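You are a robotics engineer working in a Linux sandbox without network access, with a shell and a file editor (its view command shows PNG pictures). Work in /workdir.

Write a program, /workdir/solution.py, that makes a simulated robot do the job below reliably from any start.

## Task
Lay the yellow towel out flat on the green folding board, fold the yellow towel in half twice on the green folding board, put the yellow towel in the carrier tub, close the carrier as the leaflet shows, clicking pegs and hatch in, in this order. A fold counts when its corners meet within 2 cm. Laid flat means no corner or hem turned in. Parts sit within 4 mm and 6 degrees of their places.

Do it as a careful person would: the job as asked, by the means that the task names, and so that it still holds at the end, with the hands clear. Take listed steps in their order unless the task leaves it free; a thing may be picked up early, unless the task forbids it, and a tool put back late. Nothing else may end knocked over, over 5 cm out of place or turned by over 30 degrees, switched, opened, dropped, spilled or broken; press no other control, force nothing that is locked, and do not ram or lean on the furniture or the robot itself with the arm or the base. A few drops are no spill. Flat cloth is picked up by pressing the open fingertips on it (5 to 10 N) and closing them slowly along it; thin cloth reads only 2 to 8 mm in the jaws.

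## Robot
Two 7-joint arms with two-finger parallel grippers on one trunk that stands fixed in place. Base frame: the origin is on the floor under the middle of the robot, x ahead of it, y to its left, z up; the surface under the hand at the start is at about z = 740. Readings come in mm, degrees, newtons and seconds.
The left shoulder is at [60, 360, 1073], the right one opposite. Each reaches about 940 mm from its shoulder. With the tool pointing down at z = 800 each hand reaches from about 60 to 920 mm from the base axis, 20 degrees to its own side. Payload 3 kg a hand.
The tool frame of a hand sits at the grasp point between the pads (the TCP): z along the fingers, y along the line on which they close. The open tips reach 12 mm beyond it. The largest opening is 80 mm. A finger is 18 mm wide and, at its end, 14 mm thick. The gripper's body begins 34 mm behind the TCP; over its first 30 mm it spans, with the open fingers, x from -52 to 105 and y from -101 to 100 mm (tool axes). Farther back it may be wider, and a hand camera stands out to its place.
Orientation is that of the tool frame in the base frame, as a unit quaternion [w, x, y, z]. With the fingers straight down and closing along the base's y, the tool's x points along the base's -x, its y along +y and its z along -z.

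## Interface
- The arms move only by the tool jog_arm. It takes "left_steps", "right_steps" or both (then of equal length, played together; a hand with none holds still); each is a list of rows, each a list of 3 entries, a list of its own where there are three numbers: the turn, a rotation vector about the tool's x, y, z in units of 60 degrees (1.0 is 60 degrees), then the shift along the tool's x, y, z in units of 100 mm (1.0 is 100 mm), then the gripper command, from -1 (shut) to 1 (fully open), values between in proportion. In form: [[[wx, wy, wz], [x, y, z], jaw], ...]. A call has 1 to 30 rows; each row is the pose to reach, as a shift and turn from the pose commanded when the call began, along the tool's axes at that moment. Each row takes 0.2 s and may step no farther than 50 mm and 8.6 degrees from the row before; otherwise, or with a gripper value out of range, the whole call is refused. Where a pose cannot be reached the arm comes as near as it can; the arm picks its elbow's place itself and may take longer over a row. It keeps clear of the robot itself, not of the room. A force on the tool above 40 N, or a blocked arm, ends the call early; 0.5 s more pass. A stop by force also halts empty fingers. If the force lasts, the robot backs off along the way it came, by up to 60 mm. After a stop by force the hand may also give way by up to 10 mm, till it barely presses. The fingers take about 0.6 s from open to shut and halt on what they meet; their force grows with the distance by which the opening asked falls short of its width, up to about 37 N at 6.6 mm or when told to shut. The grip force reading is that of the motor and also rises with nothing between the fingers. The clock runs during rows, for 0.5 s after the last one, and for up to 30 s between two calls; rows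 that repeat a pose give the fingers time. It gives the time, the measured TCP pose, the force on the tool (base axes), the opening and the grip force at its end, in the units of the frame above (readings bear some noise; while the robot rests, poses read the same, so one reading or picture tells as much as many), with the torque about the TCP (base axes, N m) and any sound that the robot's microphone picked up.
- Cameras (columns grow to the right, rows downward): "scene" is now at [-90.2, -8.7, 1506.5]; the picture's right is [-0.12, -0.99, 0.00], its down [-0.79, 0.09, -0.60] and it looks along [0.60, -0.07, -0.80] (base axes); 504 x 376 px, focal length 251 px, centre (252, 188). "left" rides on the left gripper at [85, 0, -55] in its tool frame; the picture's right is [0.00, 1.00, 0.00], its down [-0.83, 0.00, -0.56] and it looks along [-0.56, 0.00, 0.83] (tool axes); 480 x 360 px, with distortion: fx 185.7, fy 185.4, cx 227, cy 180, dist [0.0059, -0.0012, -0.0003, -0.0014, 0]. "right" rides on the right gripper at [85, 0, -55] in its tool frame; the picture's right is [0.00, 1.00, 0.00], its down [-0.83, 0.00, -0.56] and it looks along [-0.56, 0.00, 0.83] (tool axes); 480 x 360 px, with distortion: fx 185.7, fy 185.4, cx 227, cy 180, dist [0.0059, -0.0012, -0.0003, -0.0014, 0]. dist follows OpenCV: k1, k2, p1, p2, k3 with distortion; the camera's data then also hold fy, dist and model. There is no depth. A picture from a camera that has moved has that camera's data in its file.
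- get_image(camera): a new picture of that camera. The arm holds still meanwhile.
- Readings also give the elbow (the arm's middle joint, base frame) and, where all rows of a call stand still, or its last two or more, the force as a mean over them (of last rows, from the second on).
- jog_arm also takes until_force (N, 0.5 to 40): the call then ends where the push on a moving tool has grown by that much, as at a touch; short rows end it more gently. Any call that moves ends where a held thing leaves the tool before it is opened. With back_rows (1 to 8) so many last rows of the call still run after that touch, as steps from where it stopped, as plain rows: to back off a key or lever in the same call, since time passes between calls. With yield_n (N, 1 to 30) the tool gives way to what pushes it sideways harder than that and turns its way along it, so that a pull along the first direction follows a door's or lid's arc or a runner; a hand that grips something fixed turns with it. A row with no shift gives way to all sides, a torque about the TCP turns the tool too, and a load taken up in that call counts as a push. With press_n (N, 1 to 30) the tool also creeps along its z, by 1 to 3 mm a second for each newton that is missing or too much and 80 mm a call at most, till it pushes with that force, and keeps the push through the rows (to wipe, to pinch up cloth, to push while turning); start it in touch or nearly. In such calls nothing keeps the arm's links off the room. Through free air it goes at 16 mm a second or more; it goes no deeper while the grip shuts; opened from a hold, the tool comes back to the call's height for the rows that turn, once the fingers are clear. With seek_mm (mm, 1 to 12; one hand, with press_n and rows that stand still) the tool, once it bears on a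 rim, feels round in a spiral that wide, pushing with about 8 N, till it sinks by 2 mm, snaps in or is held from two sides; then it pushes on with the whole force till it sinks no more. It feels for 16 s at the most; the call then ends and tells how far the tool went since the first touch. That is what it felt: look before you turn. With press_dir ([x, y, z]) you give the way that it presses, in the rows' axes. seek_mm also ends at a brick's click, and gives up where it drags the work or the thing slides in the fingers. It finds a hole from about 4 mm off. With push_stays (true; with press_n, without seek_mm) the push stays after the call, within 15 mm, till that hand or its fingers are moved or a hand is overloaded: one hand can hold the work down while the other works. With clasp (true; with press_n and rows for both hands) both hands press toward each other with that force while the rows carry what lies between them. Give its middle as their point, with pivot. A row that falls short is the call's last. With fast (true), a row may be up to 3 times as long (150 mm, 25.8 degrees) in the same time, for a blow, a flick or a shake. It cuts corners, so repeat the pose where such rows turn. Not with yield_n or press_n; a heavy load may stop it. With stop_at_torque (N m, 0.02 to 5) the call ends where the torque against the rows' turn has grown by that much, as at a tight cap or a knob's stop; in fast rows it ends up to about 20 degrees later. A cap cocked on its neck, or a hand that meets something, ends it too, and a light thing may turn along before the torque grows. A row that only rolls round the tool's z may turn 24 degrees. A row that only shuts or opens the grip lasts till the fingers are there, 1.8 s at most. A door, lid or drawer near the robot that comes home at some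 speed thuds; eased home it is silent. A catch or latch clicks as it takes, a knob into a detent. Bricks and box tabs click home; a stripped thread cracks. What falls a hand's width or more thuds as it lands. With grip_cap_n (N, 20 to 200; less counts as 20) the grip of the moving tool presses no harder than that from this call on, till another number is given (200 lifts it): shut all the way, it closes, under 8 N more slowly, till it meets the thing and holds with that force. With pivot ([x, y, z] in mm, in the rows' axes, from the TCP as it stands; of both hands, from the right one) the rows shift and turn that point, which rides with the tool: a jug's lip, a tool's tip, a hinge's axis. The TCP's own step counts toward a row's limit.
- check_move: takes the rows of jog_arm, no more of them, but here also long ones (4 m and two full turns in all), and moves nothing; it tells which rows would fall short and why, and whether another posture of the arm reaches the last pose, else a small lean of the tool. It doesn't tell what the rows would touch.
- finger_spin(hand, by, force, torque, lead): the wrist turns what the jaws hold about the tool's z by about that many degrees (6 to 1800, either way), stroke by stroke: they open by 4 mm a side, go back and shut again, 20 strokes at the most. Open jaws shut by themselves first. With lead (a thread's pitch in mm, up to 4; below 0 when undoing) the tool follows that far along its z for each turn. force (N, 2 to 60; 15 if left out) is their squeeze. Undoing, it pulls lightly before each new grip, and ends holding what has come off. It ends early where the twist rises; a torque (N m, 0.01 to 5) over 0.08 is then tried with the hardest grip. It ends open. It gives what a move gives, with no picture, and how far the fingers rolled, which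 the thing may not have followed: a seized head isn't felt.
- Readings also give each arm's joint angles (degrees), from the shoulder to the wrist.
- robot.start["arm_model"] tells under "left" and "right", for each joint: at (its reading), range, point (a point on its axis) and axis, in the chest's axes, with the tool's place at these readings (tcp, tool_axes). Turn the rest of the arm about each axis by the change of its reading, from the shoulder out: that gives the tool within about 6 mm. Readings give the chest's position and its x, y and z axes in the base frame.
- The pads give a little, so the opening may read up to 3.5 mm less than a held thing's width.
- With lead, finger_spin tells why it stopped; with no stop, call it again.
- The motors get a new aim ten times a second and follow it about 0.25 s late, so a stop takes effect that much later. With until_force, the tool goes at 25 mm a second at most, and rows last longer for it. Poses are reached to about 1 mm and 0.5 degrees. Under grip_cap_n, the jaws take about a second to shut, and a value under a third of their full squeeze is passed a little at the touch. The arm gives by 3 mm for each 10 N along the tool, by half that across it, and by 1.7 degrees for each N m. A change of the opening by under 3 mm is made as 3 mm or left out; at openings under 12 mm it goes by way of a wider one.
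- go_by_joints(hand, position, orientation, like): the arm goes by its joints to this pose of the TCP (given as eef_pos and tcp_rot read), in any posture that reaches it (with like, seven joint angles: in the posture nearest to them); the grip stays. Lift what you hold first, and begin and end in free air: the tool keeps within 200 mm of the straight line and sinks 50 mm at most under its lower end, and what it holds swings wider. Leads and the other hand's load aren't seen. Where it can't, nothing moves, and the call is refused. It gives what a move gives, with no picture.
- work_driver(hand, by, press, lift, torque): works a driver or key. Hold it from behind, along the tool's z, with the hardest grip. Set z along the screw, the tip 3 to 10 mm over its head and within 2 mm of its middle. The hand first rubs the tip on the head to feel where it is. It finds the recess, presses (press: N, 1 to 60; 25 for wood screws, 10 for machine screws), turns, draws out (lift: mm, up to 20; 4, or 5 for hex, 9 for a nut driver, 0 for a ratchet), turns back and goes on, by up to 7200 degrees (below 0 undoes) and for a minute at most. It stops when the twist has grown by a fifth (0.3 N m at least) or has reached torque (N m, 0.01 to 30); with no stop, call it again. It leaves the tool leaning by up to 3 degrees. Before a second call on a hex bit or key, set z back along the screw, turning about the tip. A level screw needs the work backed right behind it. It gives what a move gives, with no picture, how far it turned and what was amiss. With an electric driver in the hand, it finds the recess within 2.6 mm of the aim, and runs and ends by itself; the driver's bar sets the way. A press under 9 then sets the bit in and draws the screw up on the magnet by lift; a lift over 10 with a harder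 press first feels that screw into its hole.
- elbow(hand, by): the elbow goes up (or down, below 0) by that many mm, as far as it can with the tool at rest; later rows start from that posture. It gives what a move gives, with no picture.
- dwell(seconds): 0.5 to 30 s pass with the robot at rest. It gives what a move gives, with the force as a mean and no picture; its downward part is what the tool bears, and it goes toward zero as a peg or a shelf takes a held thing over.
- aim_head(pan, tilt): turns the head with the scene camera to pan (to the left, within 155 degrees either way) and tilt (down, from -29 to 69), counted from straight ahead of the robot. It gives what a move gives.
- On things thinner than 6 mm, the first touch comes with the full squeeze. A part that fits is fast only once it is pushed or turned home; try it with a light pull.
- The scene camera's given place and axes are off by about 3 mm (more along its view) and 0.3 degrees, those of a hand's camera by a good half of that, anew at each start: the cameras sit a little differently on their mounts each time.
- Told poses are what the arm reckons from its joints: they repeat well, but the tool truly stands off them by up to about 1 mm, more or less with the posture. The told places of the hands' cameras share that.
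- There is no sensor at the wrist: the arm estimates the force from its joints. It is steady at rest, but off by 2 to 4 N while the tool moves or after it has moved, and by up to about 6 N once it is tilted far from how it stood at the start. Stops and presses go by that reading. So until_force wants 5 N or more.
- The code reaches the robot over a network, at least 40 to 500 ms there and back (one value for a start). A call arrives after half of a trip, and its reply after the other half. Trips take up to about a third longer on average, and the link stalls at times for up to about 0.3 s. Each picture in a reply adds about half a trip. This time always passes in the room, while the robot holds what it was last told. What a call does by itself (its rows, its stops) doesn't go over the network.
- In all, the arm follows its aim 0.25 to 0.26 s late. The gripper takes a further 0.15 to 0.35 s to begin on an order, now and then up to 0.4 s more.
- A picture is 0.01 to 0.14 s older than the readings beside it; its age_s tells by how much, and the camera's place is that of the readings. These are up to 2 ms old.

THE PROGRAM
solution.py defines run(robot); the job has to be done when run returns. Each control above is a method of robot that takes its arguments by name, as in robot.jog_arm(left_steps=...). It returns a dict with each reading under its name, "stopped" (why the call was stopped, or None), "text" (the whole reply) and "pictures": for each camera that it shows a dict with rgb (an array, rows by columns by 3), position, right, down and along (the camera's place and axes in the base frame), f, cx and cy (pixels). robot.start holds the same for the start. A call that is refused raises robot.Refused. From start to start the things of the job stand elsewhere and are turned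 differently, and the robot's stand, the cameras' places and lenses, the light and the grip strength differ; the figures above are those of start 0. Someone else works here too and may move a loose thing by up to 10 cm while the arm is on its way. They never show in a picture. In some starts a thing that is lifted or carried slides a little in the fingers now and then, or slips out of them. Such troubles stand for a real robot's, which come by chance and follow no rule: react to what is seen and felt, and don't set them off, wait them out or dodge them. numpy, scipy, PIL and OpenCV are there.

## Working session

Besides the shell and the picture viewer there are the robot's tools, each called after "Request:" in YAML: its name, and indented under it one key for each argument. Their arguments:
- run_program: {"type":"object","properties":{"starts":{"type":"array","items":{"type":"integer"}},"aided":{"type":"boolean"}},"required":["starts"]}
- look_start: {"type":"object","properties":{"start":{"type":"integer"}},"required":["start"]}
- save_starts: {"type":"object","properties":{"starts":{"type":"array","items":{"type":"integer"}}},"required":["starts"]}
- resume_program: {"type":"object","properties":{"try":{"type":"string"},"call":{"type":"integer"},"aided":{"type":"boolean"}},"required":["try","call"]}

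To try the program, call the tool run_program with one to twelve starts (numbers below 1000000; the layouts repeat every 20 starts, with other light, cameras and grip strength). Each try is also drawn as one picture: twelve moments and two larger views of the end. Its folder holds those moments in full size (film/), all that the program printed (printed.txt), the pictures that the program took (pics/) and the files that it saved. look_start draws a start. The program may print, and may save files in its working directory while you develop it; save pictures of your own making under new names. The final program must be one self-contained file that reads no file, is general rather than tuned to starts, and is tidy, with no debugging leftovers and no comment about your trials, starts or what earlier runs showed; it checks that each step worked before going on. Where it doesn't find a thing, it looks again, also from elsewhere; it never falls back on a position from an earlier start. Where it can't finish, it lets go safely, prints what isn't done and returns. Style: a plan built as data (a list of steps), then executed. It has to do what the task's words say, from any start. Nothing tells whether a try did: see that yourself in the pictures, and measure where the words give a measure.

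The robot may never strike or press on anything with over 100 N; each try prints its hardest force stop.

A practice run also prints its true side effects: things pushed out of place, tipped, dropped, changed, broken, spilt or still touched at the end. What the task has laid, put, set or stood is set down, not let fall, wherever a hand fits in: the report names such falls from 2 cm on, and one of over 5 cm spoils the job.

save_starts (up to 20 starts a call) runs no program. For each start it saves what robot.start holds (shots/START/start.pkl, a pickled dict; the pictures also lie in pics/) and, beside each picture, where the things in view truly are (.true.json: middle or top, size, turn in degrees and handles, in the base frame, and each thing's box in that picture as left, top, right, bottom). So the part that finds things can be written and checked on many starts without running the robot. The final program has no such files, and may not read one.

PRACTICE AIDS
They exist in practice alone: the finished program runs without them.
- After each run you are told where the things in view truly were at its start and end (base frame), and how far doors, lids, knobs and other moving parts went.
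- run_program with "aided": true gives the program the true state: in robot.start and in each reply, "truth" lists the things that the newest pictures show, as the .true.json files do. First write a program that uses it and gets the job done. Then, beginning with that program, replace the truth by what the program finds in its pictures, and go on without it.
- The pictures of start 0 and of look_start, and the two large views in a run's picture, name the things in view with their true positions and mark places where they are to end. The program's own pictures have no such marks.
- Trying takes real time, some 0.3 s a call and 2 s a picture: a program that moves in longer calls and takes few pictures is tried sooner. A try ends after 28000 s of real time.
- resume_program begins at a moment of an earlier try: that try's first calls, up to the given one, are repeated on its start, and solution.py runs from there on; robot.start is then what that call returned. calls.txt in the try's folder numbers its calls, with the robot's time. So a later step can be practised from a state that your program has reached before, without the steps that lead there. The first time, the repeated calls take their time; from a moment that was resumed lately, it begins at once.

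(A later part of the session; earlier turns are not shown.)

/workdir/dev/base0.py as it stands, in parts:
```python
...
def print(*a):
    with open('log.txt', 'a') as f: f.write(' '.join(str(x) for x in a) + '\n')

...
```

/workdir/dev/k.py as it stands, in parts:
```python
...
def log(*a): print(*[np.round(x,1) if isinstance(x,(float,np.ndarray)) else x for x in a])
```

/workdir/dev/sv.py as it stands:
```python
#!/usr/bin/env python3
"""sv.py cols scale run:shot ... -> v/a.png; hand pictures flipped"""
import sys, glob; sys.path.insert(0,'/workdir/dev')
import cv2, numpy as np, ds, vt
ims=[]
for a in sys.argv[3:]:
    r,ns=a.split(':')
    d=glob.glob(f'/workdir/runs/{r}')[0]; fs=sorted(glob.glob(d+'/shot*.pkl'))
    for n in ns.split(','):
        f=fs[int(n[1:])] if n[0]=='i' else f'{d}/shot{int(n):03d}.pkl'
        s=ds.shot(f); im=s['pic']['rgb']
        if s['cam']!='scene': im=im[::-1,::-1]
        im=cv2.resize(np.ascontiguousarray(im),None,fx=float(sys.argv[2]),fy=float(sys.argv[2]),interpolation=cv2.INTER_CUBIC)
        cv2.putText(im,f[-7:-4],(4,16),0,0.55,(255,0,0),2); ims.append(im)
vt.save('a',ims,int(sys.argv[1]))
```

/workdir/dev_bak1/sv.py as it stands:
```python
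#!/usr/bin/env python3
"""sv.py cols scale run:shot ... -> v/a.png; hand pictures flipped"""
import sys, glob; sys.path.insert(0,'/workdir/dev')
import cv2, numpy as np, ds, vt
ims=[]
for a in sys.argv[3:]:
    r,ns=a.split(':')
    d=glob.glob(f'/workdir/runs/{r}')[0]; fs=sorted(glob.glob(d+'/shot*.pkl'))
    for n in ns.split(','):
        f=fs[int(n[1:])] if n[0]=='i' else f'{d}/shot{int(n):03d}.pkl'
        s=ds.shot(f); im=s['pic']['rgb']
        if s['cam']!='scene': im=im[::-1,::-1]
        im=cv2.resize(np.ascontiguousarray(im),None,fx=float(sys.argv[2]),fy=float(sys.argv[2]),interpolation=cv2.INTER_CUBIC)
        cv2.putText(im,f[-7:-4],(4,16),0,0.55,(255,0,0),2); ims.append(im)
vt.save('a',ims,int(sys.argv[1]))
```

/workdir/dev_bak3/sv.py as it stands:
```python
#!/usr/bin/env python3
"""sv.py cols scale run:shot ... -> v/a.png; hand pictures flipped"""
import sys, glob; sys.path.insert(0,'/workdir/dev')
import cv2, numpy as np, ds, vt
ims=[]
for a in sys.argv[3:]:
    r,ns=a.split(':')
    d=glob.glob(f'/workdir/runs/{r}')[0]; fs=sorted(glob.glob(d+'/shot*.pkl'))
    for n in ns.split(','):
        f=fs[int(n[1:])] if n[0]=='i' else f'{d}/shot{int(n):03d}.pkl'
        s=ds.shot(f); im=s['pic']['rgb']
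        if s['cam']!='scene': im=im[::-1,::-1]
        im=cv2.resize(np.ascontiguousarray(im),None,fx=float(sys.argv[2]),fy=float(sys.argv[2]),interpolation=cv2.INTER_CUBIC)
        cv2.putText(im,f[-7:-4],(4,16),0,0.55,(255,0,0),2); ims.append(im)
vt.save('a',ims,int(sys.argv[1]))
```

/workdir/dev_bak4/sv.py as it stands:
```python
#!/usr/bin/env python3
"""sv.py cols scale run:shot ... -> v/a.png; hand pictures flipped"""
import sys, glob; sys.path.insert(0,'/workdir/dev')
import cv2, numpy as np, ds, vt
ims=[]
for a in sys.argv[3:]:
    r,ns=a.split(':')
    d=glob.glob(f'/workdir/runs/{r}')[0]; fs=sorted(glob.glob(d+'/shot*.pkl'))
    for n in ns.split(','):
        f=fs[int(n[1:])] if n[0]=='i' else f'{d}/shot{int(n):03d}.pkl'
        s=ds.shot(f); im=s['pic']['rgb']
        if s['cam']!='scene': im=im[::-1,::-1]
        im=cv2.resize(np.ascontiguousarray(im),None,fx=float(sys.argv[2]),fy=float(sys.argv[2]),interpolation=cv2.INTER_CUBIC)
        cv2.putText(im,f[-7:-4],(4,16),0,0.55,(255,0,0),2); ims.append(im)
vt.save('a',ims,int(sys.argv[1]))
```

```bash
cd /workdir/dev; grep -v '^#' ../runs/040_start62/log.txt | head -24 | cut -c1-200; echo; grep -n -E "TROUBLE|PLAN|CORR|LINE|LACK|CHECK|PROUD" ../runs/040_start{62,72,85,74,77}/log.txt | sed 's/.*start//; s/.log.txt//' | cut -c1-170
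```

```text
VARIANT (0, 0.2, 62, 40)
== find the things 0
== lay the towel out flat on the board 9
SHAPE [[450,144],[455,-64],[723,-66],[702,240]] len [208,268,307,269] blunt [2.9,1.1,1.1,1.2] hid 0.0 area 71.9
   TRUE1 [[539,103],[456,-63],[714,-65],[702,240]] z 764.0 794.0 78.0
FLAP [534.8,99.8,759.7] [443.6,242.9,759.7]
SHAPE [[448,245],[456,-65],[726,-65],[702,240]] len [309,270,306,254] blunt [1.2,1.1,1.3,1.2] hid 1.7 area 79.9
   TRUE1 [[451,243],[456,-64],[714,-65],[702,240]] z 761.0 794.0 87.0
SHAPE [[447,245],[455,-65],[724,-65],[701,240]] len [310,269,306,255] blunt [1.2,1.1,1.2,1.3] hid 0.0 area 79.8
   TRUE1 [[449,244],[456,-64],[714,-65],[702,240]] z 760.0 794.0 87.0
PULL 1 [-15.8,-46.1,0.]
CHOOSE left 0 inf
TROUBLE Trouble('there is no room to work at [590. -51. 817.]') 
== lay the towel out flat on the board 47
SHAPE [[447,245],[456,-65],[725,-65],[702,240]] len [310,269,305,255] blunt [1.2,1.1,1.3,1.3] hid 0.0 area 79.9
   TRUE1 [[449,244],[456,-64],[714,-65],[702,240]] z 760.0 794.0 87.0
PULL 1 [-16.1,-46.,0.]
CHOOSE left 0 inf
TROUBLE Trouble('there is no room to work at [591. -51. 817.]') 
== lay the towel out flat on the board 49
SHAPE [[447,245],[456,-65],[725,-65],[702,240]] len [310,269,306,255] blunt [1.2,1.1,1.3,1.2] hid 0.0 area 80.0
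   TRUE1 [[449,244],[456,-64],[714,-65],[702,240]] z 760.0 794.0 87.0
PULL 1 [-15.5,-46.,0.]
CHOOSE left 0 inf

62:60:TROUBLE Trouble('there is no room to work at [590. -51. 817.]') 
62:68:TROUBLE Trouble('there is no room to work at [591. -51. 817.]') 
62:76:TROUBLE Trouble('there is no room to work at [590. -51. 817.]') 
62:84:TROUBLE Trouble('there is no room to work at [590. -51. 817.]') 
62:93:PLAN cover direct 0.1 best 0.1 left home take z [0,-3,-10] 0.1 put z [0,-3,-10] 0.0 w 14 40
62:98:PLAN cover direct 0.1 best 0.1 left home take z [0,-3,-10] 0.1 put z [0,-3,-10] 0.0 w 14 40
62:101:CORR cover [1.9,-0.1,0.] 0.2 91.2
62:112:LACK [1.2,-0.6,7.5] [-2.,2.1,-3.9] [-8.,-7.,4.]
62:116:LACK [-4.,4.,-1.3]
62:122:CHECK cover [-4.3,3.5,0.] 96.9 
62:129:PLAN peg near direct inf best 4.2 left [629.9,510.,876.] take z [0,0,-10] 0.4 put z [-2,0,-10] 0.0 w 35 53
62:134:CORR peg near [1.9,-1.5,0.] 0.3 84.1
62:148:PLAN peg near direct 2.0 best 2.0 left home take z [0,-9,-3] 0.8 put z [3,0,-9] 1.2 w 20.0 40.0
62:152:CORR peg near [0.9,0.,0.] 0.0 86.2
62:164:LINE peg near [1.1,-0.3,0.] 0.0 95.2
62:167:LACK [0.1,0.3,15.9] [-3.1,0.,-1.] [7.,-33.,20.]
62:173:LACK [-1.7,0.1,0.2]
62:174:LACK [-1.7,0.1,0.2]
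62:186:PLAN peg far direct inf best 5.2 left [555.3,508.6,876.] take z [0,0,-10] 1.3 put z [0,0,-10] 0.0 w 23 32
62:191:CORR peg far [1.1,0.5,0.] 0.5 90.5
62:207:PLAN peg far direct 1.0 best 1.0 left home take z [0,-9,-3] 0.9 put z [-3,0,-9] 0.1 w 20.0 40.0
62:211:CORR peg far [0.4,-0.,0.] 0.0 85.7
62:221:LINE peg far [0.4,0.2,0.] 0.1 90.1
62:224:LACK [-0.3,-0.2,0.6] [-3.5,-0.5,2.4] [4.,-14.,6.]
62:230:LACK [-0.3,-0.1,-0.5]
62:243:PLAN hatch direct inf best 1.6 right [587.,37.8,775.5] take z [2,1,-10] 0.1 put z [2,2,-10] 0.0 w 20.0 40.0
62:248:CORR hatch [-1.1,-0.2,0.] 0.0 93.6
62:266:PLAN hatch direct 0.0 best 0.0 left home take z [0,0,-10] 0.0 put z [0,0,-10] 0.0 w 20.0 40.0
62:274:CORR hatch [0.8,-2.5,0.] 0.0 92.2
62:284:LINE hatch [1.,0.5,0.] 0.1 95.0
62:287:LACK [0.2,-0.,2.5] [-0.9,0.8,2.5] [18.,-23.,13.]
62:294:LACK [1.9,-1.2,0.4]
62:307:PROUD hatch 0.8
62:317:PLAN bottle direct 3.3 best 2.4 left [586.9,117.8,773.] take z [0,0,-10] 0.6 put z [0,0,-10] 0.0 w 34.0 54.0
62:322:CORR bottle [1.1,-2.3,0.] 1.1 72.8
62:339:PLAN bottle direct 0.3 best 0.3 left home take z [-4,-2,-9] 0.1 put z [-3,9,-4] 0.3 w 34.0 54.0
62:344:TROUBLE Trouble('the bottle is no longer where it was') 
62:353:PLAN bottle direct 0.3 best 0.3 left home take z [-4,-2,-9] 0.1 put z [-3,9,-4] 0.3 w 34.0 54.0
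62:358:TROUBLE Trouble('the bottle is no longer where it was') 
62:367:PLAN bottle direct 0.3 best 0.3 left home take z [-4,-2,-9] 0.1 put z [-3,9,-4] 0.3 w 34.0 54.0
62:372:TROUBLE Trouble('the bottle is no longer where it was') 
62:381:PLAN bottle direct 0.3 best 0.3 left home take z [-3,-3,-9] 0.1 put z [-3,9,-4] 0.3 w 34.0 54.0
62:386:TROUBLE Trouble('the bottle is no longer where it was') 
72:263:PLAN cover direct 0.3 best 0.3 left home take z [0,-5,-9] 0.2 put z [0,-5,-9] 0.1 w 14 40
72:267:PLAN cover direct 0.3 best 0.3 left home take z [0,-5,-9] 0.2 put z [0,-5,-9] 0.1 w 14 40
72:270:CORR cover [1.,-1.2,0.] 0.1 93.0
72:281:LACK [0.4,1.,0.] [2.5,-0.4,-1.] [16.,50.,-7.]
72:287:CHECK cover [0.7,-0.,0.] 97.4 
72:294:PLAN peg near direct inf best 4.1 left [561.3,455.9,876.] take z [3,0,-10] 0.2 put z [0,0,-10] 0.0 w 35 53
72:299:CORR peg near [0.,-0.3,0.] 0.0 88.5
72:315:PLAN peg near direct 2.2 best 2.2 left home take z [0,-9,-3] 0.9 put z [3,0,-9] 1.3 w 20.0 40.0
72:319:CORR peg near [-0.9,-0.,0.] 0.0 93.1
72:331:LINE peg near [-0.2,-0.1,0.] 0.0 94.0
72:334:LACK [-0.2,0.1,6.6] [0.9,1.6,0.2] [16.,13.,7.]
72:338:LACK [-0.5,-0.,0.]
72:350:PLAN peg far direct inf best 3.6 left [636.3,455.3,876.] take z [1,-1,-10] 0.2 put z [0,0,-10] 0.0 w 35 53
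72:355:CORR peg far [0.9,-0.5,0.] 0.7 92.5
72:369:PLAN peg far direct 1.0 best 1.0 left home take z [0,-9,-3] 0.9 put z [-3,0,-9] 0.1 w 20.0 40.0
72:373:CORR peg far [-0.,-0.,0.] 0.0 91.9
72:382:LINE peg far [-0.7,0.5,0.] 0.1 98.6
72:385:LACK [0.5,0.,1.] [0.4,0.,-1.1] [23.,25.,9.]
72:389:LACK [1.,0.1,-0.2]
72:402:PLAN hatch direct 0.2 best 0.2 right home take z [5,2,-9] 0.1 put z [3,4,-9] 0.2 w 20.0 40.0
72:407:CORR hatch [1.1,0.,0.] 0.0 91.9
72:417:LINE hatch [-0.7,2.,0.] 0.1 97.1
72:420:LACK [-0.8,0.3,1.4] [-0.5,-1.1,1.2] [-1.,-3.,-3.]
72:428:LACK [-0.4,1.,-0.3]
72:440:PLAN bottle direct inf best 2.4 left [566.4,64.4,773.] take z [-1,-2,-10] 0.2 put z [2,-1,-10] 0.0 w 34.0 54.0
72:445:CORR bottle [-1.,-3.2,0.] 0.4 80.1
72:462:PLAN bottle direct 0.4 best 0.4 left home take z [-4,2,-9] 0.1 put z [-3,9,-4] 0.3 w 34.0 54.0
72:467:CORR bottle [-25.2,13.8,0.] 178.5 59.1
72:468:TROUBLE Trouble('the bottle has moved') 
72:477:PLAN bottle direct 0.4 best 0.4 left home take z [-4,2,-9] 0.1 put z [-3,9,-4] 0.3 w 34.0 54.0
72:482:CORR bottle [-25.7,13.9,0.] 179.1 60.8
72:483:TROUBLE Trouble('the bottle has moved') 
72:492:PLAN bottle direct 0.4 best 0.4 left home take z [-4,2,-9] 0.1 put z [-3,9,-4] 0.3 w 34.0 54.0
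72:497:CORR bottle [-27.7,15.3,0.] 179.7 59.9
72:498:TROUBLE Trouble('the bottle has moved') 
72:507:PLAN bottle direct 0.4 best 0.4 left home take z [-4,2,-9] 0.1 put z [-3,9,-4] 0.3 w 34.0 54.0
72:512:CORR bottle [-26.8,14.5,-0.] 178.6 59.5
72:513:TROUBLE Trouble('the bottle has moved') 
85:225:PLAN cover direct inf best 1.6 right [585.1,76.1,756.] take z [0,0,-10] 0.0 put z [0,0,-10] 0.0 w 14 40
85:228:CORR cover [-0.6,0.2,0.] 0.0 94.3
85:243:PLAN cover direct 0.0 best 0.0 left home take z [0,0,-10] 0.0 put z [0,0,-10] 0.0 w 14 40
85:248:PLAN cover direct 0.0 best 0.0 left home take z [0,0,-10] 0.0 put z [0,0,-10] 0.0 w 14 40
85:251:CORR cover [1.3,0.2,0.] 0.3 95.2
85:262:LACK [-0.3,-0.9,8.8] [2.,0.9,-2.9] [-2.,10.,-22.]
85:266:LACK [-0.9,-3.7,-0.8]
85:272:CHECK cover [-1.2,-4.1,0.] 97.3 
85:279:PLAN peg near direct inf best 4.0 left [560.2,502.1,876.] take z [2,-1,-10] 0.6 put z [0,-3,-10] 0.0 w 20.0 40.0
85:284:CORR peg near [0.8,-0.1,0.] 0.7 90.4
85:299:PLAN peg near direct 1.9 best 1.9 left home take z [0,-9,-3] 0.7 put z [3,0,-9] 1.1 w 20.0 40.0
85:303:CORR peg near [0.6,-0.,0.] 0.0 89.9
85:317:LINE peg near [1.4,-0.7,0.] 0.0 92.8
85:320:LACK [-0.2,1.3,1.7] [3.6,1.5,-0.8] [5.,20.,-19.]
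85:324:LACK [-0.2,1.3,0.5]
85:329:TROUBLE Trouble('the left hand finds no way to [ 637.  423. 1003.]') 
85:338:PLAN peg far direct inf best 3.0 left [635.7,500.9,876.] take z [0,0,-10] 0.2 put z [-2,0,-10] 0.0 w 35 53
85:343:CORR peg far [-0.3,0.1,0.] 0.2 92.0
85:357:PLAN peg far direct 0.9 best 0.9 left home take z [0,-9,-3] 0.8 put z [-3,0,-9] 0.1 w 20.0 40.0
85:361:CORR peg far [0.8,-0.,0.] 0.0 87.0
85:371:LINE peg far [0.7,0.6,0.] 0.0 95.8
85:374:LACK [-0.2,1.1,1.6] [0.1,0.8,0.4] [8.,-15.,-14.]
85:378:LACK [-0.2,1.2,0.4]
85:391:PLAN hatch direct inf best 1.6 right [584.9,36.1,775.5] take z [3,1,-10] 0.1 put z [2,2,-10] 0.0 w 20.0 40.0
85:396:CORR hatch [-0.3,-0.4,0.] 0.0 94.3
85:413:PLAN hatch direct 0.0 best 0.0 left home take z [0,0,-10] 0.0 put z [0,0,-10] 0.0 w 20.0 40.0
85:421:CORR hatch [0.5,3.1,0.] 0.0 75.4
85:431:LINE hatch [0.9,0.2,0.] 0.1 91.7
85:434:LACK [-0.7,-0.2,7.2] [1.2,1.3,0.5] [-15.,7.,-11.]
85:439:LACK [-4.,-1.8,2.2]
85:447:LACK [-3.6,-1.7,0.6]
85:458:PLAN bottle direct inf best 3.0 left [585.2,116.1,773.] take z [0,0,-10] 0.3 put z [0,0,-10] 0.0 w 34.0 43.0
85:463:CORR bottle [0.9,-1.,0.] 1.6 81.7
85:481:PLAN bottle direct 0.3 best 0.3 left home take z [-4,-2,-9] 0.1 put z [-3,9,-4] 0.3 w 34.0 54.0
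85:486:CORR bottle [-2.3,-1.9,0.] 0.1 64.5
85:496:LINE bottle [-169.5,0.2,0.] 179.9 85.8
85:519:LINE bottle [170.7,-0.,0.] 179.9 100.0
85:524:LINE bottle [-170.8,-0.1,0.] 180.0 85.8
85:525:TROUBLE Trouble('the hole for the bottle cannot be made out') 
85:542:PLAN bottle direct 0.3 best 0.3 left home take z [-4,-2,-9] 0.1 put z [-3,9,-4] 0.3 w 34.0 54.0
85:547:CORR bottle [-2.8,-1.9,0.] 0.1 64.8
85:557:LINE bottle [-169.3,0.3,0.] 179.9 86.7
85:580:LINE bottle [170.6,-0.2,0.] 180.0 100.0
85:585:LINE bottle [-170.6,0.2,-0.] 180.0 86.8
85:586:TROUBLE Trouble('the hole for the bottle cannot be made out') 
85:603:PLAN bottle direct 0.3 best 0.3 left home take z [-4,-2,-9] 0.1 put z [-3,9,-4] 0.3 w 34.0 54.0
85:608:CORR bottle [-1.6,-2.1,0.] 0.8 64.5
85:618:LINE bottle [-169.5,0.4,0.] 179.9 85.6
85:641:LINE bottle [170.4,-0.3,0.] 180.0 100.0
85:648:LINE bottle [-170.5,0.3,-0.] 180.0 86.8
85:649:TROUBLE Trouble('the hole for the bottle cannot be made out') 
85:666:PLAN bottle direct 0.3 best 0.3 left home take z [-4,-2,-9] 0.1 put z [-3,9,-4] 0.3 w 34.0 54.0
85:671:CORR bottle [-2.5,-2.,0.] 0.7 64.8
85:681:LINE bottle [-169.7,0.4,0.] 179.9 85.6
85:704:LINE bottle [171.1,-0.,-0.] 180.0 100.0
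85:709:LINE bottle [-170.5,0.2,0.] 180.0 85.8
85:710:TROUBLE Trouble('the hole for the bottle cannot be made out') 
74:255:PLAN cover direct 0.1 best 0.1 left home take z [0,-3,-10] 0.1 put z [0,-3,-10] 0.0 w 14 40
74:259:PLAN cover direct 0.1 best 0.1 left home take z [0,-3,-10] 0.1 put z [0,-3,-10] 0.0 w 14 40
74:262:CORR cover [1.2,1.7,0.] 0.0 93.0
74:273:LACK [0.,0.,0.4] [-1.3,0.1,-3.6] [-4.,-27.,25.]
74:279:CHECK cover [-0.3,-0.7,0.] 97.4 
74:286:PLAN peg near direct inf best 4.5 left [509.3,506.1,876.] take z [0,0,-10] 0.2 put z [0,0,-10] 0.0 w 20.0 40.0
74:291:CORR peg near [0.9,0.1,0.] 0.1 93.5
74:307:PLAN peg near direct 2.6 best 2.6 left home take z [0,-10,-2] 1.1 put z [2,0,-10] 1.6 w 20.0 40.0
74:311:CORR peg near [0.5,-0.,0.] 0.0 72.8
74:324:LINE peg near [1.1,0.7,0.] 0.1 80.3
74:328:LACK [-0.6,0.6,2.3] [-0.6,0.2,-2.9] [10.,-10.,11.]
74:329:LACK [-0.6,0.6,2.3]
74:341:PLAN peg far direct inf best 2.5 left [510.9,505.8,876.] take z [-1,-2,-10] 0.2 put z [0,-3,-10] 0.0 w 20.0 40.0
74:346:CORR peg far [-0.5,-0.6,0.] 0.7 88.5
74:361:PLAN peg far direct 0.8 best 0.8 left home take z [0,-9,-3] 0.8 put z [-3,0,-9] 0.1 w 20.0 40.0
74:365:CORR peg far [0.4,-0.,0.] 0.0 87.2
74:375:LINE peg far [0.2,0.3,0.] 0.0 97.1
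74:378:LACK [0.1,0.3,1.8] [-0.1,0.,1.7] [23.,26.,15.]
74:382:LACK [-0.1,0.3,0.4]
74:395:PLAN hatch direct 0.7 best 0.7 right home take z [5,1,-9] 0.1 put z [3,4,-9] 0.6 w 20.0 40.0
74:400:CORR hatch [0.3,-0.4,0.] 0.0 92.1
74:410:LINE hatch [0.6,-0.2,0.] 0.0 97.1
74:413:LACK [-0.2,-0.1,1.5] [1.2,-1.,1.1] [-5.,8.,39.]
74:421:LACK [-0.1,1.3,0.]
74:433:PLAN bottle direct 1.5 best 1.5 left home take z [1,4,-9] 1.2 put z [-5,7,-4] 0.3 w 34.0 54.0
74:438:CORR bottle [1.1,3.9,0.] 0.5 69.6
74:448:LINE bottle [-169.5,-0.7,0.] 180.0 87.7
74:453:LINE bottle [170.8,0.9,-0.] 180.0 100.0
74:458:LINE bottle [-0.6,0.1,-0.] 0.0 79.3
74:461:LACK [0.1,0.2,6.6] [-0.2,-0.4,2.3] [22.,28.,6.]
74:468:CHECK bottle [-21.3,11.3,0.] 77.3 
74:471:TROUBLE Trouble('the bottle is not in its place') 
74:477:PLAN bottle direct 0.0 best 0.0 left home take z [0,0,-10] 0.0 put z [0,0,-10] 0.0 w 34.0 54.0
74:480:CORR bottle [-2.4,11.7,0.] 0.0 60.3
74:490:LINE bottle [0.6,2.1,-0.] 0.5 97.5
74:493:LACK [-0.2,-0.6,16.3] [-0.9,0.3,0.6] [-16.,-24.,40.]
74:498:LACK [1.2,-1.2,-28.9]
74:499:TROUBLE Trouble('the bottle does not go in') 
74:514:PLAN bottle direct 1.5 best 1.5 left home take z [2,-2,-10] 0.5 put z [-3,9,-3] 1.0 w 34.0 54.0
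74:517:CORR bottle [2.8,-0.7,0.] 0.2 73.3
74:528:LINE bottle [-169.4,-1.3,0.] 179.9 79.3
74:563:TROUBLE Trouble('the left hand finds no way to [465. 429. 963.]') 
74:579:PLAN bottle direct 1.5 best 1.5 left home take z [2,-2,-10] 0.5 put z [-3,9,-3] 1.0 w 34.0 54.0
74:582:CORR bottle [2.4,-1.3,0.] 0.6 72.7
74:593:LINE bottle [-169.7,-1.1,0.] 180.0 80.5
74:628:TROUBLE Trouble('the left hand finds no way to [464. 429. 963.]') 
77:225:PLAN cover direct 0.7 best 0.7 left home take z [0,-5,-9] 0.1 put z [0,-5,-9] 0.6 w 14 40
77:229:PLAN cover direct 0.7 best 0.7 left home take z [0,-5,-9] 0.1 put z [0,-5,-9] 0.6 w 14 40
77:232:CORR cover [-0.5,-0.7,0.] 0.2 90.1
77:243:LACK [0.7,0.2,0.] [1.6,0.2,-6.7] [-27.,16.,18.]
77:249:CHECK cover [-0.9,0.5,0.] 99.6 
77:256:PLAN peg near direct inf best 8.2 left [545.6,406.5,876.] take z [0,0,-10] 0.0 put z [0,0,-10] 0.0 w 20.0 40.0
77:261:CORR peg near [-0.6,0.2,0.] 0.1 88.8
77:276:PLAN peg near direct 6.7 best 6.7 left home take z [0,-10,-1] 1.9 put z [1,0,-10] 4.8 w 20.0 40.0
77:280:TROUBLE Trouble('the peg near is no longer where it was') 
77:287:PLAN peg near direct 6.7 best 6.7 left home take z [0,-10,-1] 1.9 put z [1,0,-10] 4.8 w 20.0 40.0
77:291:TROUBLE Trouble('the peg near is no longer where it was') 
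77:298:PLAN peg near direct 6.7 best 6.7 left home take z [0,-10,-1] 1.9 put z [1,0,-10] 4.8 w 20.0 40.0
77:302:TROUBLE Trouble('the peg near is no longer where it was') 
77:309:PLAN peg near direct 6.7 best 6.7 left home take z [0,-10,-1] 1.9 put z [1,0,-10] 4.8 w 20.0 40.0
77:313:TROUBLE Trouble('the peg near is no longer where it was') 
```

```bash
cd /workdir/dev && python3 - <<'E'
import re
for s,ls in ((62,[344]),(72,[467]),(85,[486,496]),(74,[438,448,458,468]),(77,[280])):
    L=open(f'../runs/040_start{s}/log.txt').read().split('\n')
    for l in ls:
        p=[x for x in L[:l] if 'picture' in x][-1]; print(f'040_start{s}:'+p.split()[0][1:],end=' ')
E
python3 sv.py 3 1 $(python3 - <<'E'
for s,ls in ((62,[344]),(72,[467]),(85,[486,496]),(74,[438,448,458,468]),(77,[280])):
    L=open(f'../runs/040_start{s}/log.txt').read().split('\n')
    for l in ls:
        p=[x for x in L[:l] if 'picture' in x][-1]; print(f'040_start{s}:'+p.split()[0][1:],end=' ')
E
)
```

```text
040_start62:252 040_start72:354 040_start85:369 040_start85:378 040_start74:331 040_start74:340 040_start74:348 040_start74:355 040_start77:208 
```

View /workdir/v/a.png

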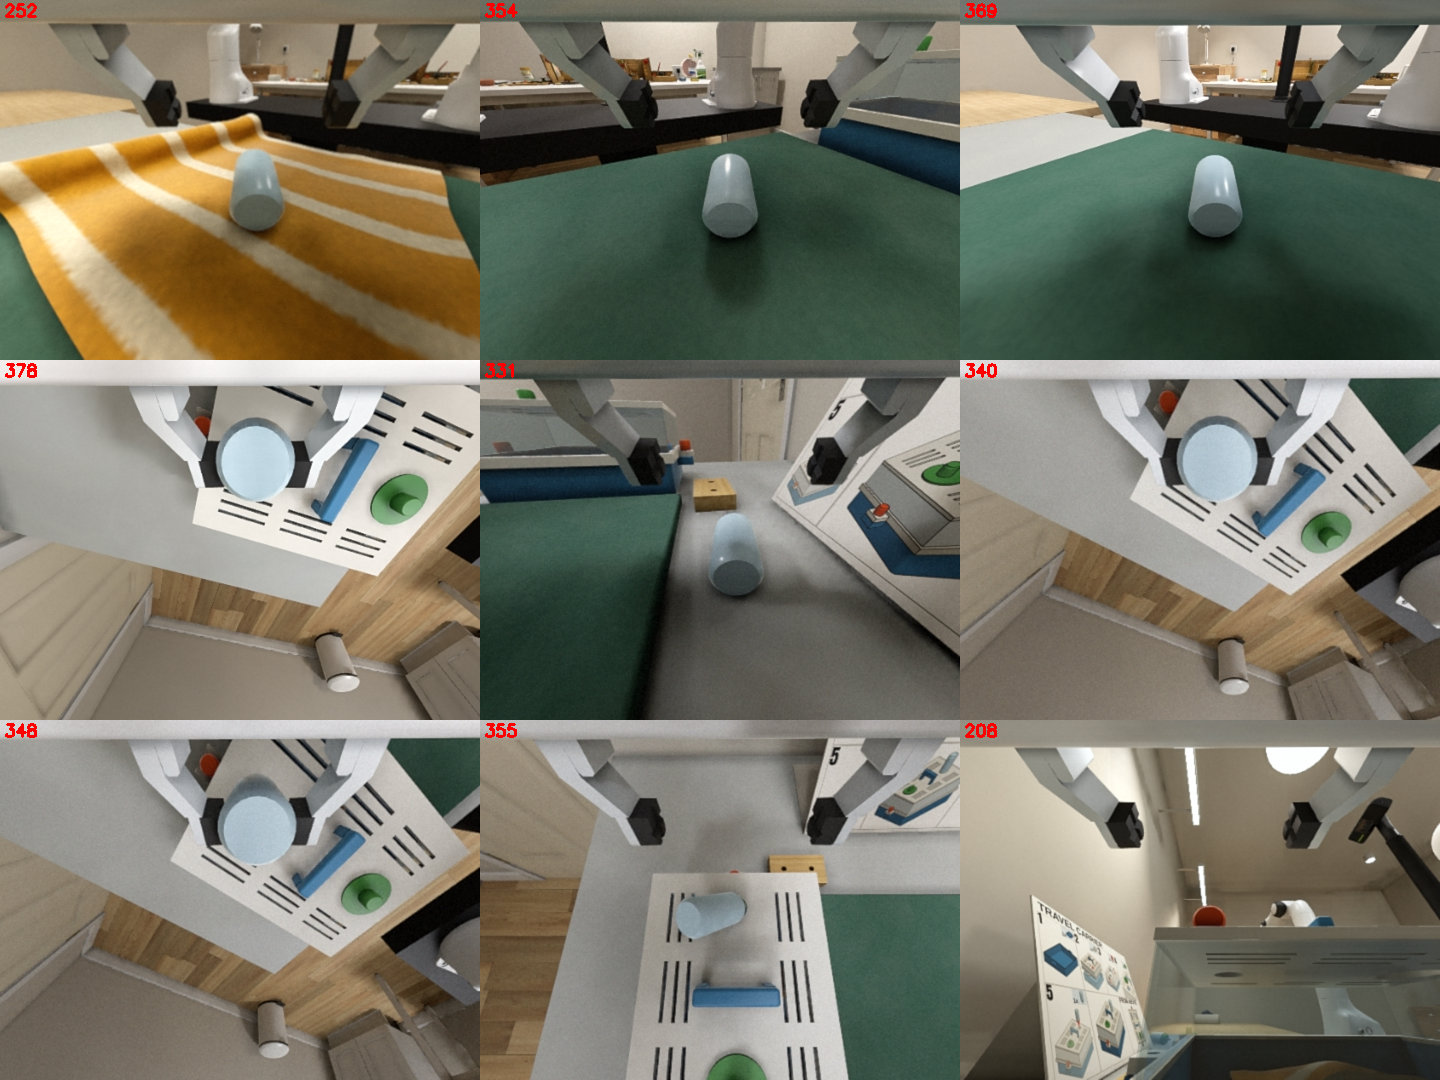

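```bash
cd /workdir/dev && for s in 68 78; do n=$(grep -n -m1 "no way" ../runs/040_start$s/log.txt | cut -d: -f1); sed -n "$((n-14)),$((n))p" ../runs/040_start$s/log.txt | cut -c1-170; echo; done; n=$(grep -n -m1 "no way" ../runs/040_start85/log.txt | cut -d: -f1); sed -n "$((n-18)),$((n+6))p" ../runs/040_start85/log.txt | cut -c1-170;  n=$(grep -n -m1 "LINE peg near" ../runs/040_start60/log.txt | cut -d: -f1); sed -n "$((n-8)),$((n+22))p" ../runs/040_start60/log.txt | cut -c1-170; grep -h -A3 "LINE bottle" ../runs/040*/log.txt | grep LACK; grep -h LACK -A12 ../runs/037*/log.txt | grep -B12 "CHECK bottle" | grep -E "LACK|CHECK|PUSH"
```

```text
#251 t587 go_ l [549.1,557.2,1049.5] F [3,1,1] op 79.9 g 0 J [-54,31,14,98,52,114,-136]  
#252 t589 jog l [549.1,556.4,913.5] F [4,2,1] op 79.9 g 0 J [-52,45,13,96,47,106,-145]  
#253 picture left
CORR peg near [0.6,0.,0.] 0.0 59.2
#254 t591 jog l [548.9,556.5,913.5] F [5,2,2] op 40.0 g 0 J [-52,44,13,96,47,106,-145]  
#255 t593 jog l [549.6,532.1,893.9] F [2,2,3] op 40.0 g 0 J [-51,45,13,99,48,103,-146]  {'until_force': 12}
#256 t595 jog l [549.3,514.9,880.9] F [2,3,3] op 40.0 g 0 J [-50,45,14,101,48,100,-148]  {'until_force': 10}
#257 t598 jog l [549.5,514.9,881.1] F [2,3,1] op 18.6 g 34 J [-50,45,14,101,48,100,-148]  
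#258 t600 jog l [548.9,515.2,925.8] F [1,2,1] op 18.6 g 35 J [-51,39,14,103,49,103,-145]  
#259 t601 jog l [549.2,514.9,959.5] F [1,2,-1] op 18.6 g 35 J [-52,35,15,104,50,104,-143]  
#260 t607 go_ l [519.9,300.1,1077.2] F [1,2,-2] op 18.6 g 34 J [8,-15,-1,134,0,61,7]  
#261 t608 jog l [519.7,299.7,1060.6] F [1,0,1] op 18.6 g 34 J [8,-14,-1,135,-1,58,8]  
#262 t609 go_ l [429.9,290.,999.9] F [1,0,0] op 18.6 g 35 J [12,-25,-1,155,0,49,11]  
#263 t612 go_ l [450.9,649.3,1050.2] F [0,1,1] op 18.6 g 34 J [-33,-9,-4,132,-1,57,4]  
TROUBLE Trouble('the left hand finds no way to [297. 428. 857.]') 

#235 t465 go_ l [532.,505.5,1032.7] F [1,-1,-2] op 79.9 g 0 J [-49,25,11,109,54,110,-141]  
#236 t466 jog l [532.,507.1,913.6] F [0,-2,-1] op 79.9 g 0 J [-48,38,10,107,50,103,-149]  
#237 picture left
CORR peg near [0.3,-0.,0.] 0.0 61.6
#238 t468 jog l [531.8,505.3,912.8] F [1,0,-1] op 40.1 g 0 J [-47,38,10,107,50,102,-149]  
#239 t470 jog l [532.6,481.4,894.3] F [0,1,0] op 40.1 g 0 J [-46,38,10,110,51,99,-151]  {'until_force': 12}
#240 t471 jog l [532.7,463.9,881.3] F [1,1,0] op 40.1 g 0 J [-45,39,11,111,52,97,-151]  {'until_force': 10}
#241 t474 jog l [532.6,463.8,881.3] F [1,0,0] op 18.7 g 39 J [-45,39,11,111,52,97,-151]  
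#242 t476 jog l [532.3,464.4,925.1] F [2,0,-1] op 18.7 g 39 J [-46,33,12,113,53,100,-149]  
#243 t477 jog l [531.3,464.1,958.9] F [2,-1,-2] op 18.7 g 39 J [-46,29,12,115,54,102,-147]  
#244 t482 go_ l [519.6,300.4,1077.2] F [-1,1,-1] op 18.7 g 39 J [9,-15,-1,134,0,61,7]  
#245 t483 jog l [520.6,299.5,1060.] F [-1,-1,2] op 18.7 g 39 J [9,-13,-1,135,0,58,8]  
#246 t484 go_ l [430.1,289.7,1000.6] F [0,-1,0] op 18.7 g 39 J [10,-24,1,155,0,50,11]  
#247 t487 go_ l [449.8,650.4,1049.9] F [0,-2,-1] op 18.7 g 39 J [-32,-9,-5,132,-1,57,4]  
TROUBLE Trouble('the left hand finds no way to [346. 377. 857.]') 

#221 t528 jog l [560.6,502.,880.] F [2,0,0] op 39.9 g 0 J [-26,15,7,129,18,42,-124]  
#222 t530 jog l [560.2,502.3,927.1] F [1,1,-2] op 39.9 g 0 J [-26,10,7,128,17,48,-122]  
#223 t531 jog l [560.4,502.4,927.5] F [2,0,-2] op 79.9 g 0 J [-26,10,7,128,17,48,-122]  
#224 t535 go_ l [572.7,501.9,970.9] F [1,2,-2] op 79.9 g 0 J [-12,13,-2,114,-4,69,-12]  
#225 picture left
PLAN peg near direct 1.9 best 1.9 left home take z [0,-9,-3] 0.7 put z [3,0,-9] 1.1 w 20.0 40.0
#226 t540 go_ l [560.5,551.1,991.] F [3,2,-4] op 79.9 g 0 J [-50,31,13,99,43,102,-139]  
#227 t542 jog l [560.9,551.3,924.1] F [3,3,-1] op 79.9 g 0 J [-49,37,13,99,42,97,-143]  
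#228 picture left
CORR peg near [0.6,-0.,0.] 0.0 89.9
#229 t543 jog l [560.8,551.5,922.4] F [3,4,-1] op 39.9 g 0 J [-49,37,13,99,42,97,-144]  
#230 t546 jog l [560.1,528.,898.3] F [3,3,-1] op 39.9 g 0 J [-48,38,13,102,42,93,-145]  {'until_force': 12}
#231 t547 jog l [559.5,512.1,881.2] F [4,2,-2] op 39.9 g 0 J [-47,38,14,104,43,90,-147]  {'until_force': 10}
#232 t550 jog l [559.5,512.3,881.] F [3,2,-2] op 18.8 g 31 J [-47,38,14,105,43,90,-147]  
#233 t552 jog l [560.3,511.8,925.7] F [3,3,-4] op 18.8 g 32 J [-48,34,14,106,44,93,-144]  
#234 t553 jog l [560.3,512.9,993.8] F [3,3,-3] op 18.8 g 31 J [-49,27,15,106,45,98,-139]  
#235 t555 go_ l [477.1,620.1,917.4] F [1,1,0] op 18.8 g 31 J [-29,17,-2,117,-4,72,-118]  
#236 t557 go_ l [518.3,683.2,975.7] F [0,0,0] op 18.8 g 30 J [-10,8,-17,128,-52,47,-97]  
#237 go_by_joints REFUSED it found no way there; nothing moved
#238 t560 go_ l [559.2,576.9,991.] F [3,1,-2] op 18.8 g 31 J [-8,-1,-16,139,-101,21,-75] like [12, -1, -37, 139, -101, 21, -76] 
#239 t562 go_ l [445.4,424.6,926.5] F [2,0,-4] op 18.8 g 31 J [33,-10,-55,151,-147,-4,-57]  
#240 t564 jog l [446.,424.1,858.7] F [3,1,-3] op 18.8 g 30 J [127,-6,-154,157,-85,-7,-124]  
#241 picture left
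LINE peg near [1.4,-0.7,0.] 0.0 92.8
#242 t570 jog l [446.7,425.5,820.6] F [4,2,-1] op 18.8 g 31 J [107,-21,-134,150,-116,4,-97]  {'until_force': 7}
#249 t502 go_ l [565.5,311.8,1054.7] F [0,1,1] op 18.7 g 29 J [-20,-16,23,147,-76,14,-10]  
#250 go_by_joints REFUSED it found no way there; nothing moved
#251 go_by_joints REFUSED it found no way there; nothing moved
#252 t503 go_ l [529.8,287.6,1017.8] F [-2,0,2] op 18.7 g 29 J [-26,-17,28,150,-95,4,-14]  
#253 t504 go_ l [469.7,277.6,971.2] F [0,1,0] op 18.7 g 29 J [-38,-18,38,153,-112,-9,-20]  
#254 t506 go_ l [296.2,324.6,909.] F [0,0,1] op 18.7 g 29 J [-51,-19,49,159,-151,-30,-28]  
#255 t507 jog l [297.,326.3,856.6] F [-1,1,1] op 18.7 g 29 J [-75,-10,74,160,-152,-19,-27]  
#256 picture left
LINE peg near [0.1,1.,0.] 0.0 81.5
#257 t512 jog l [296.9,325.9,825.2] F [1,2,0] op 18.7 g 29 J [-111,-9,105,162,-135,-13,-48]  {'until_force': 7}
    | stopped in row 18 (left hand): the force on the tool changed by as much as was asked; the commanded pose now lies on the row's line, as far along as the tool got
LACK [0.2,-0.2,7.8] [0.9,2.3,-0.1] [-11.,22.,7.]
#258 t514 jog l [296.4,326.3,817.5] F [-1,3,6] op 18.7 g 29 J [-120,-8,113,164,-130,-11,-56]  {'press_n': 11, 'press_dir': [-0.10380946480427054, -0.0043049090752839475, 
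    | heard: snap
PUSH 11 {} [296.4,326.3,817.5]
LACK [-0.3,0.2,0.1]
#259 t516 jog l [296.4,326.1,817.4] F [-1,0,0] op 39.8 g 0 J [-120,-8,113,164,-129,-11,-56]  
#260 t518 jog l [296.6,326.1,862.9] F [0,0,-1] op 39.8 g 0 J [-71,-12,68,160,-148,-21,-32]  
== click the far peg in 260
#261 t519 jog l [296.7,326.,862.8] F [0,0,-1] op 79.7 g 0 J [-71,-12,68,160,-148,-21,-32]  
#262 t520 jog l [296.5,325.6,896.4] F [1,1,0] op 79.7 g 0 J [-60,-20,56,161,-144,-30,-36]  
#263 t523 go_ l [608.8,412.4,1080.7] F [-1,0,1] op 79.7 g 0 J [-24,-10,24,137,-71,36,-17]  
#264 t525 go_ l [486.3,327.2,1087.8] F [-1,1,-1] op 79.7 g 0 J [-4,1,8,113,2,100,3] like [9, 1, -5, 113, 2, 100, 3] 
#265 t526 jog l [487.1,327.5,1002.4] F [0,0,0] op 79.7 g 0 J [-4,6,8,120,1,89,4]  
#266 picture left
#267 t529 go_ l [664.4,102.3,912.1] F [-1,1,-1] op 79.7 g 0 J [26,38,-6,84,10,74,17]  
#268 t531 jog l [663.9,99.9,844.7] F [0,0,0] op 79.7 g 0 J [26,44,-5,85,10,68,16]  
#269 picture left
PLAN peg far direct inf best 3.8 left [484.6,405.5,876.] take z [2,0,-10] 0.6 put z [-2,0,-10] 0.0 w 35 44
#270 t537 jog l [664.,101.,912.9] F [-1,1,-1] op 79.7 g 0 J [25,38,-5,84,10,74,17]  
#271 t539 go_ l [649.3,111.2,906.5] F [1,2,0] op 79.7 g 0 J [36,25,-13,114,1,34,30]  
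LACK [-0.4,-0.1,-0.4] [-0.4,0.4,0.1] [-14.,-20.,-5.]
LACK [0.1,0.1,15.7] [-1.1,0.7,-3.] [50.,5.,11.]
LACK [0.5,-0.3,-1.3] [-1.4,0.9,1.5] [3.,-7.,-9.]
LACK [0.1,0.,-0.2] [0.8,-3.3,3.3] [44.,-37.,3.]
LACK [-0.2,0.6,-0.5] [-0.9,-2.6,4.7] [-40.,-5.,28.]
LACK [0.1,0.2,6.6] [-0.2,-0.4,2.3] [22.,28.,6.]
LACK [-0.2,-0.6,16.3] [-0.9,0.3,0.6] [-16.,-24.,40.]
LACK [0.7,0.9,9.] [0.,0.2,2.5] [5.,3.,10.]
PUSH 12 {'seek_mm': 7} [-1.6,0.1,0.6]
CHECK bottle [-2.7,-1.4,0.] 84.3 
LACK [0.,-0.6,-0.7] [0.2,0.7,0.9] [-22.,-58.,-13.]
CHECK bottle [-2.,-0.4,0.] 86.5 
LACK [-0.3,-0.2,9.1] [1.3,1.5,0.9] [23.,0.,33.]
PUSH 12 {'seek_mm': 7} [-2.2,-5.8,-1.4]
CHECK bottle [-5.,-6.9,0.] 87.8 
LACK [0.2,-0.4,-1.8] [0.4,-1.,3.7] [10.,-32.,0.]
CHECK bottle [-3.4,0.5,0.] 89.1 
PUSH 18 {} [-1.8,-2.1,1.5]
LACK [0.4,0.5,-1.2] [0.9,2.6,-0.1] [-17.,33.,35.]
CHECK bottle [-2.2,-0.2,0.] 87.4 
```

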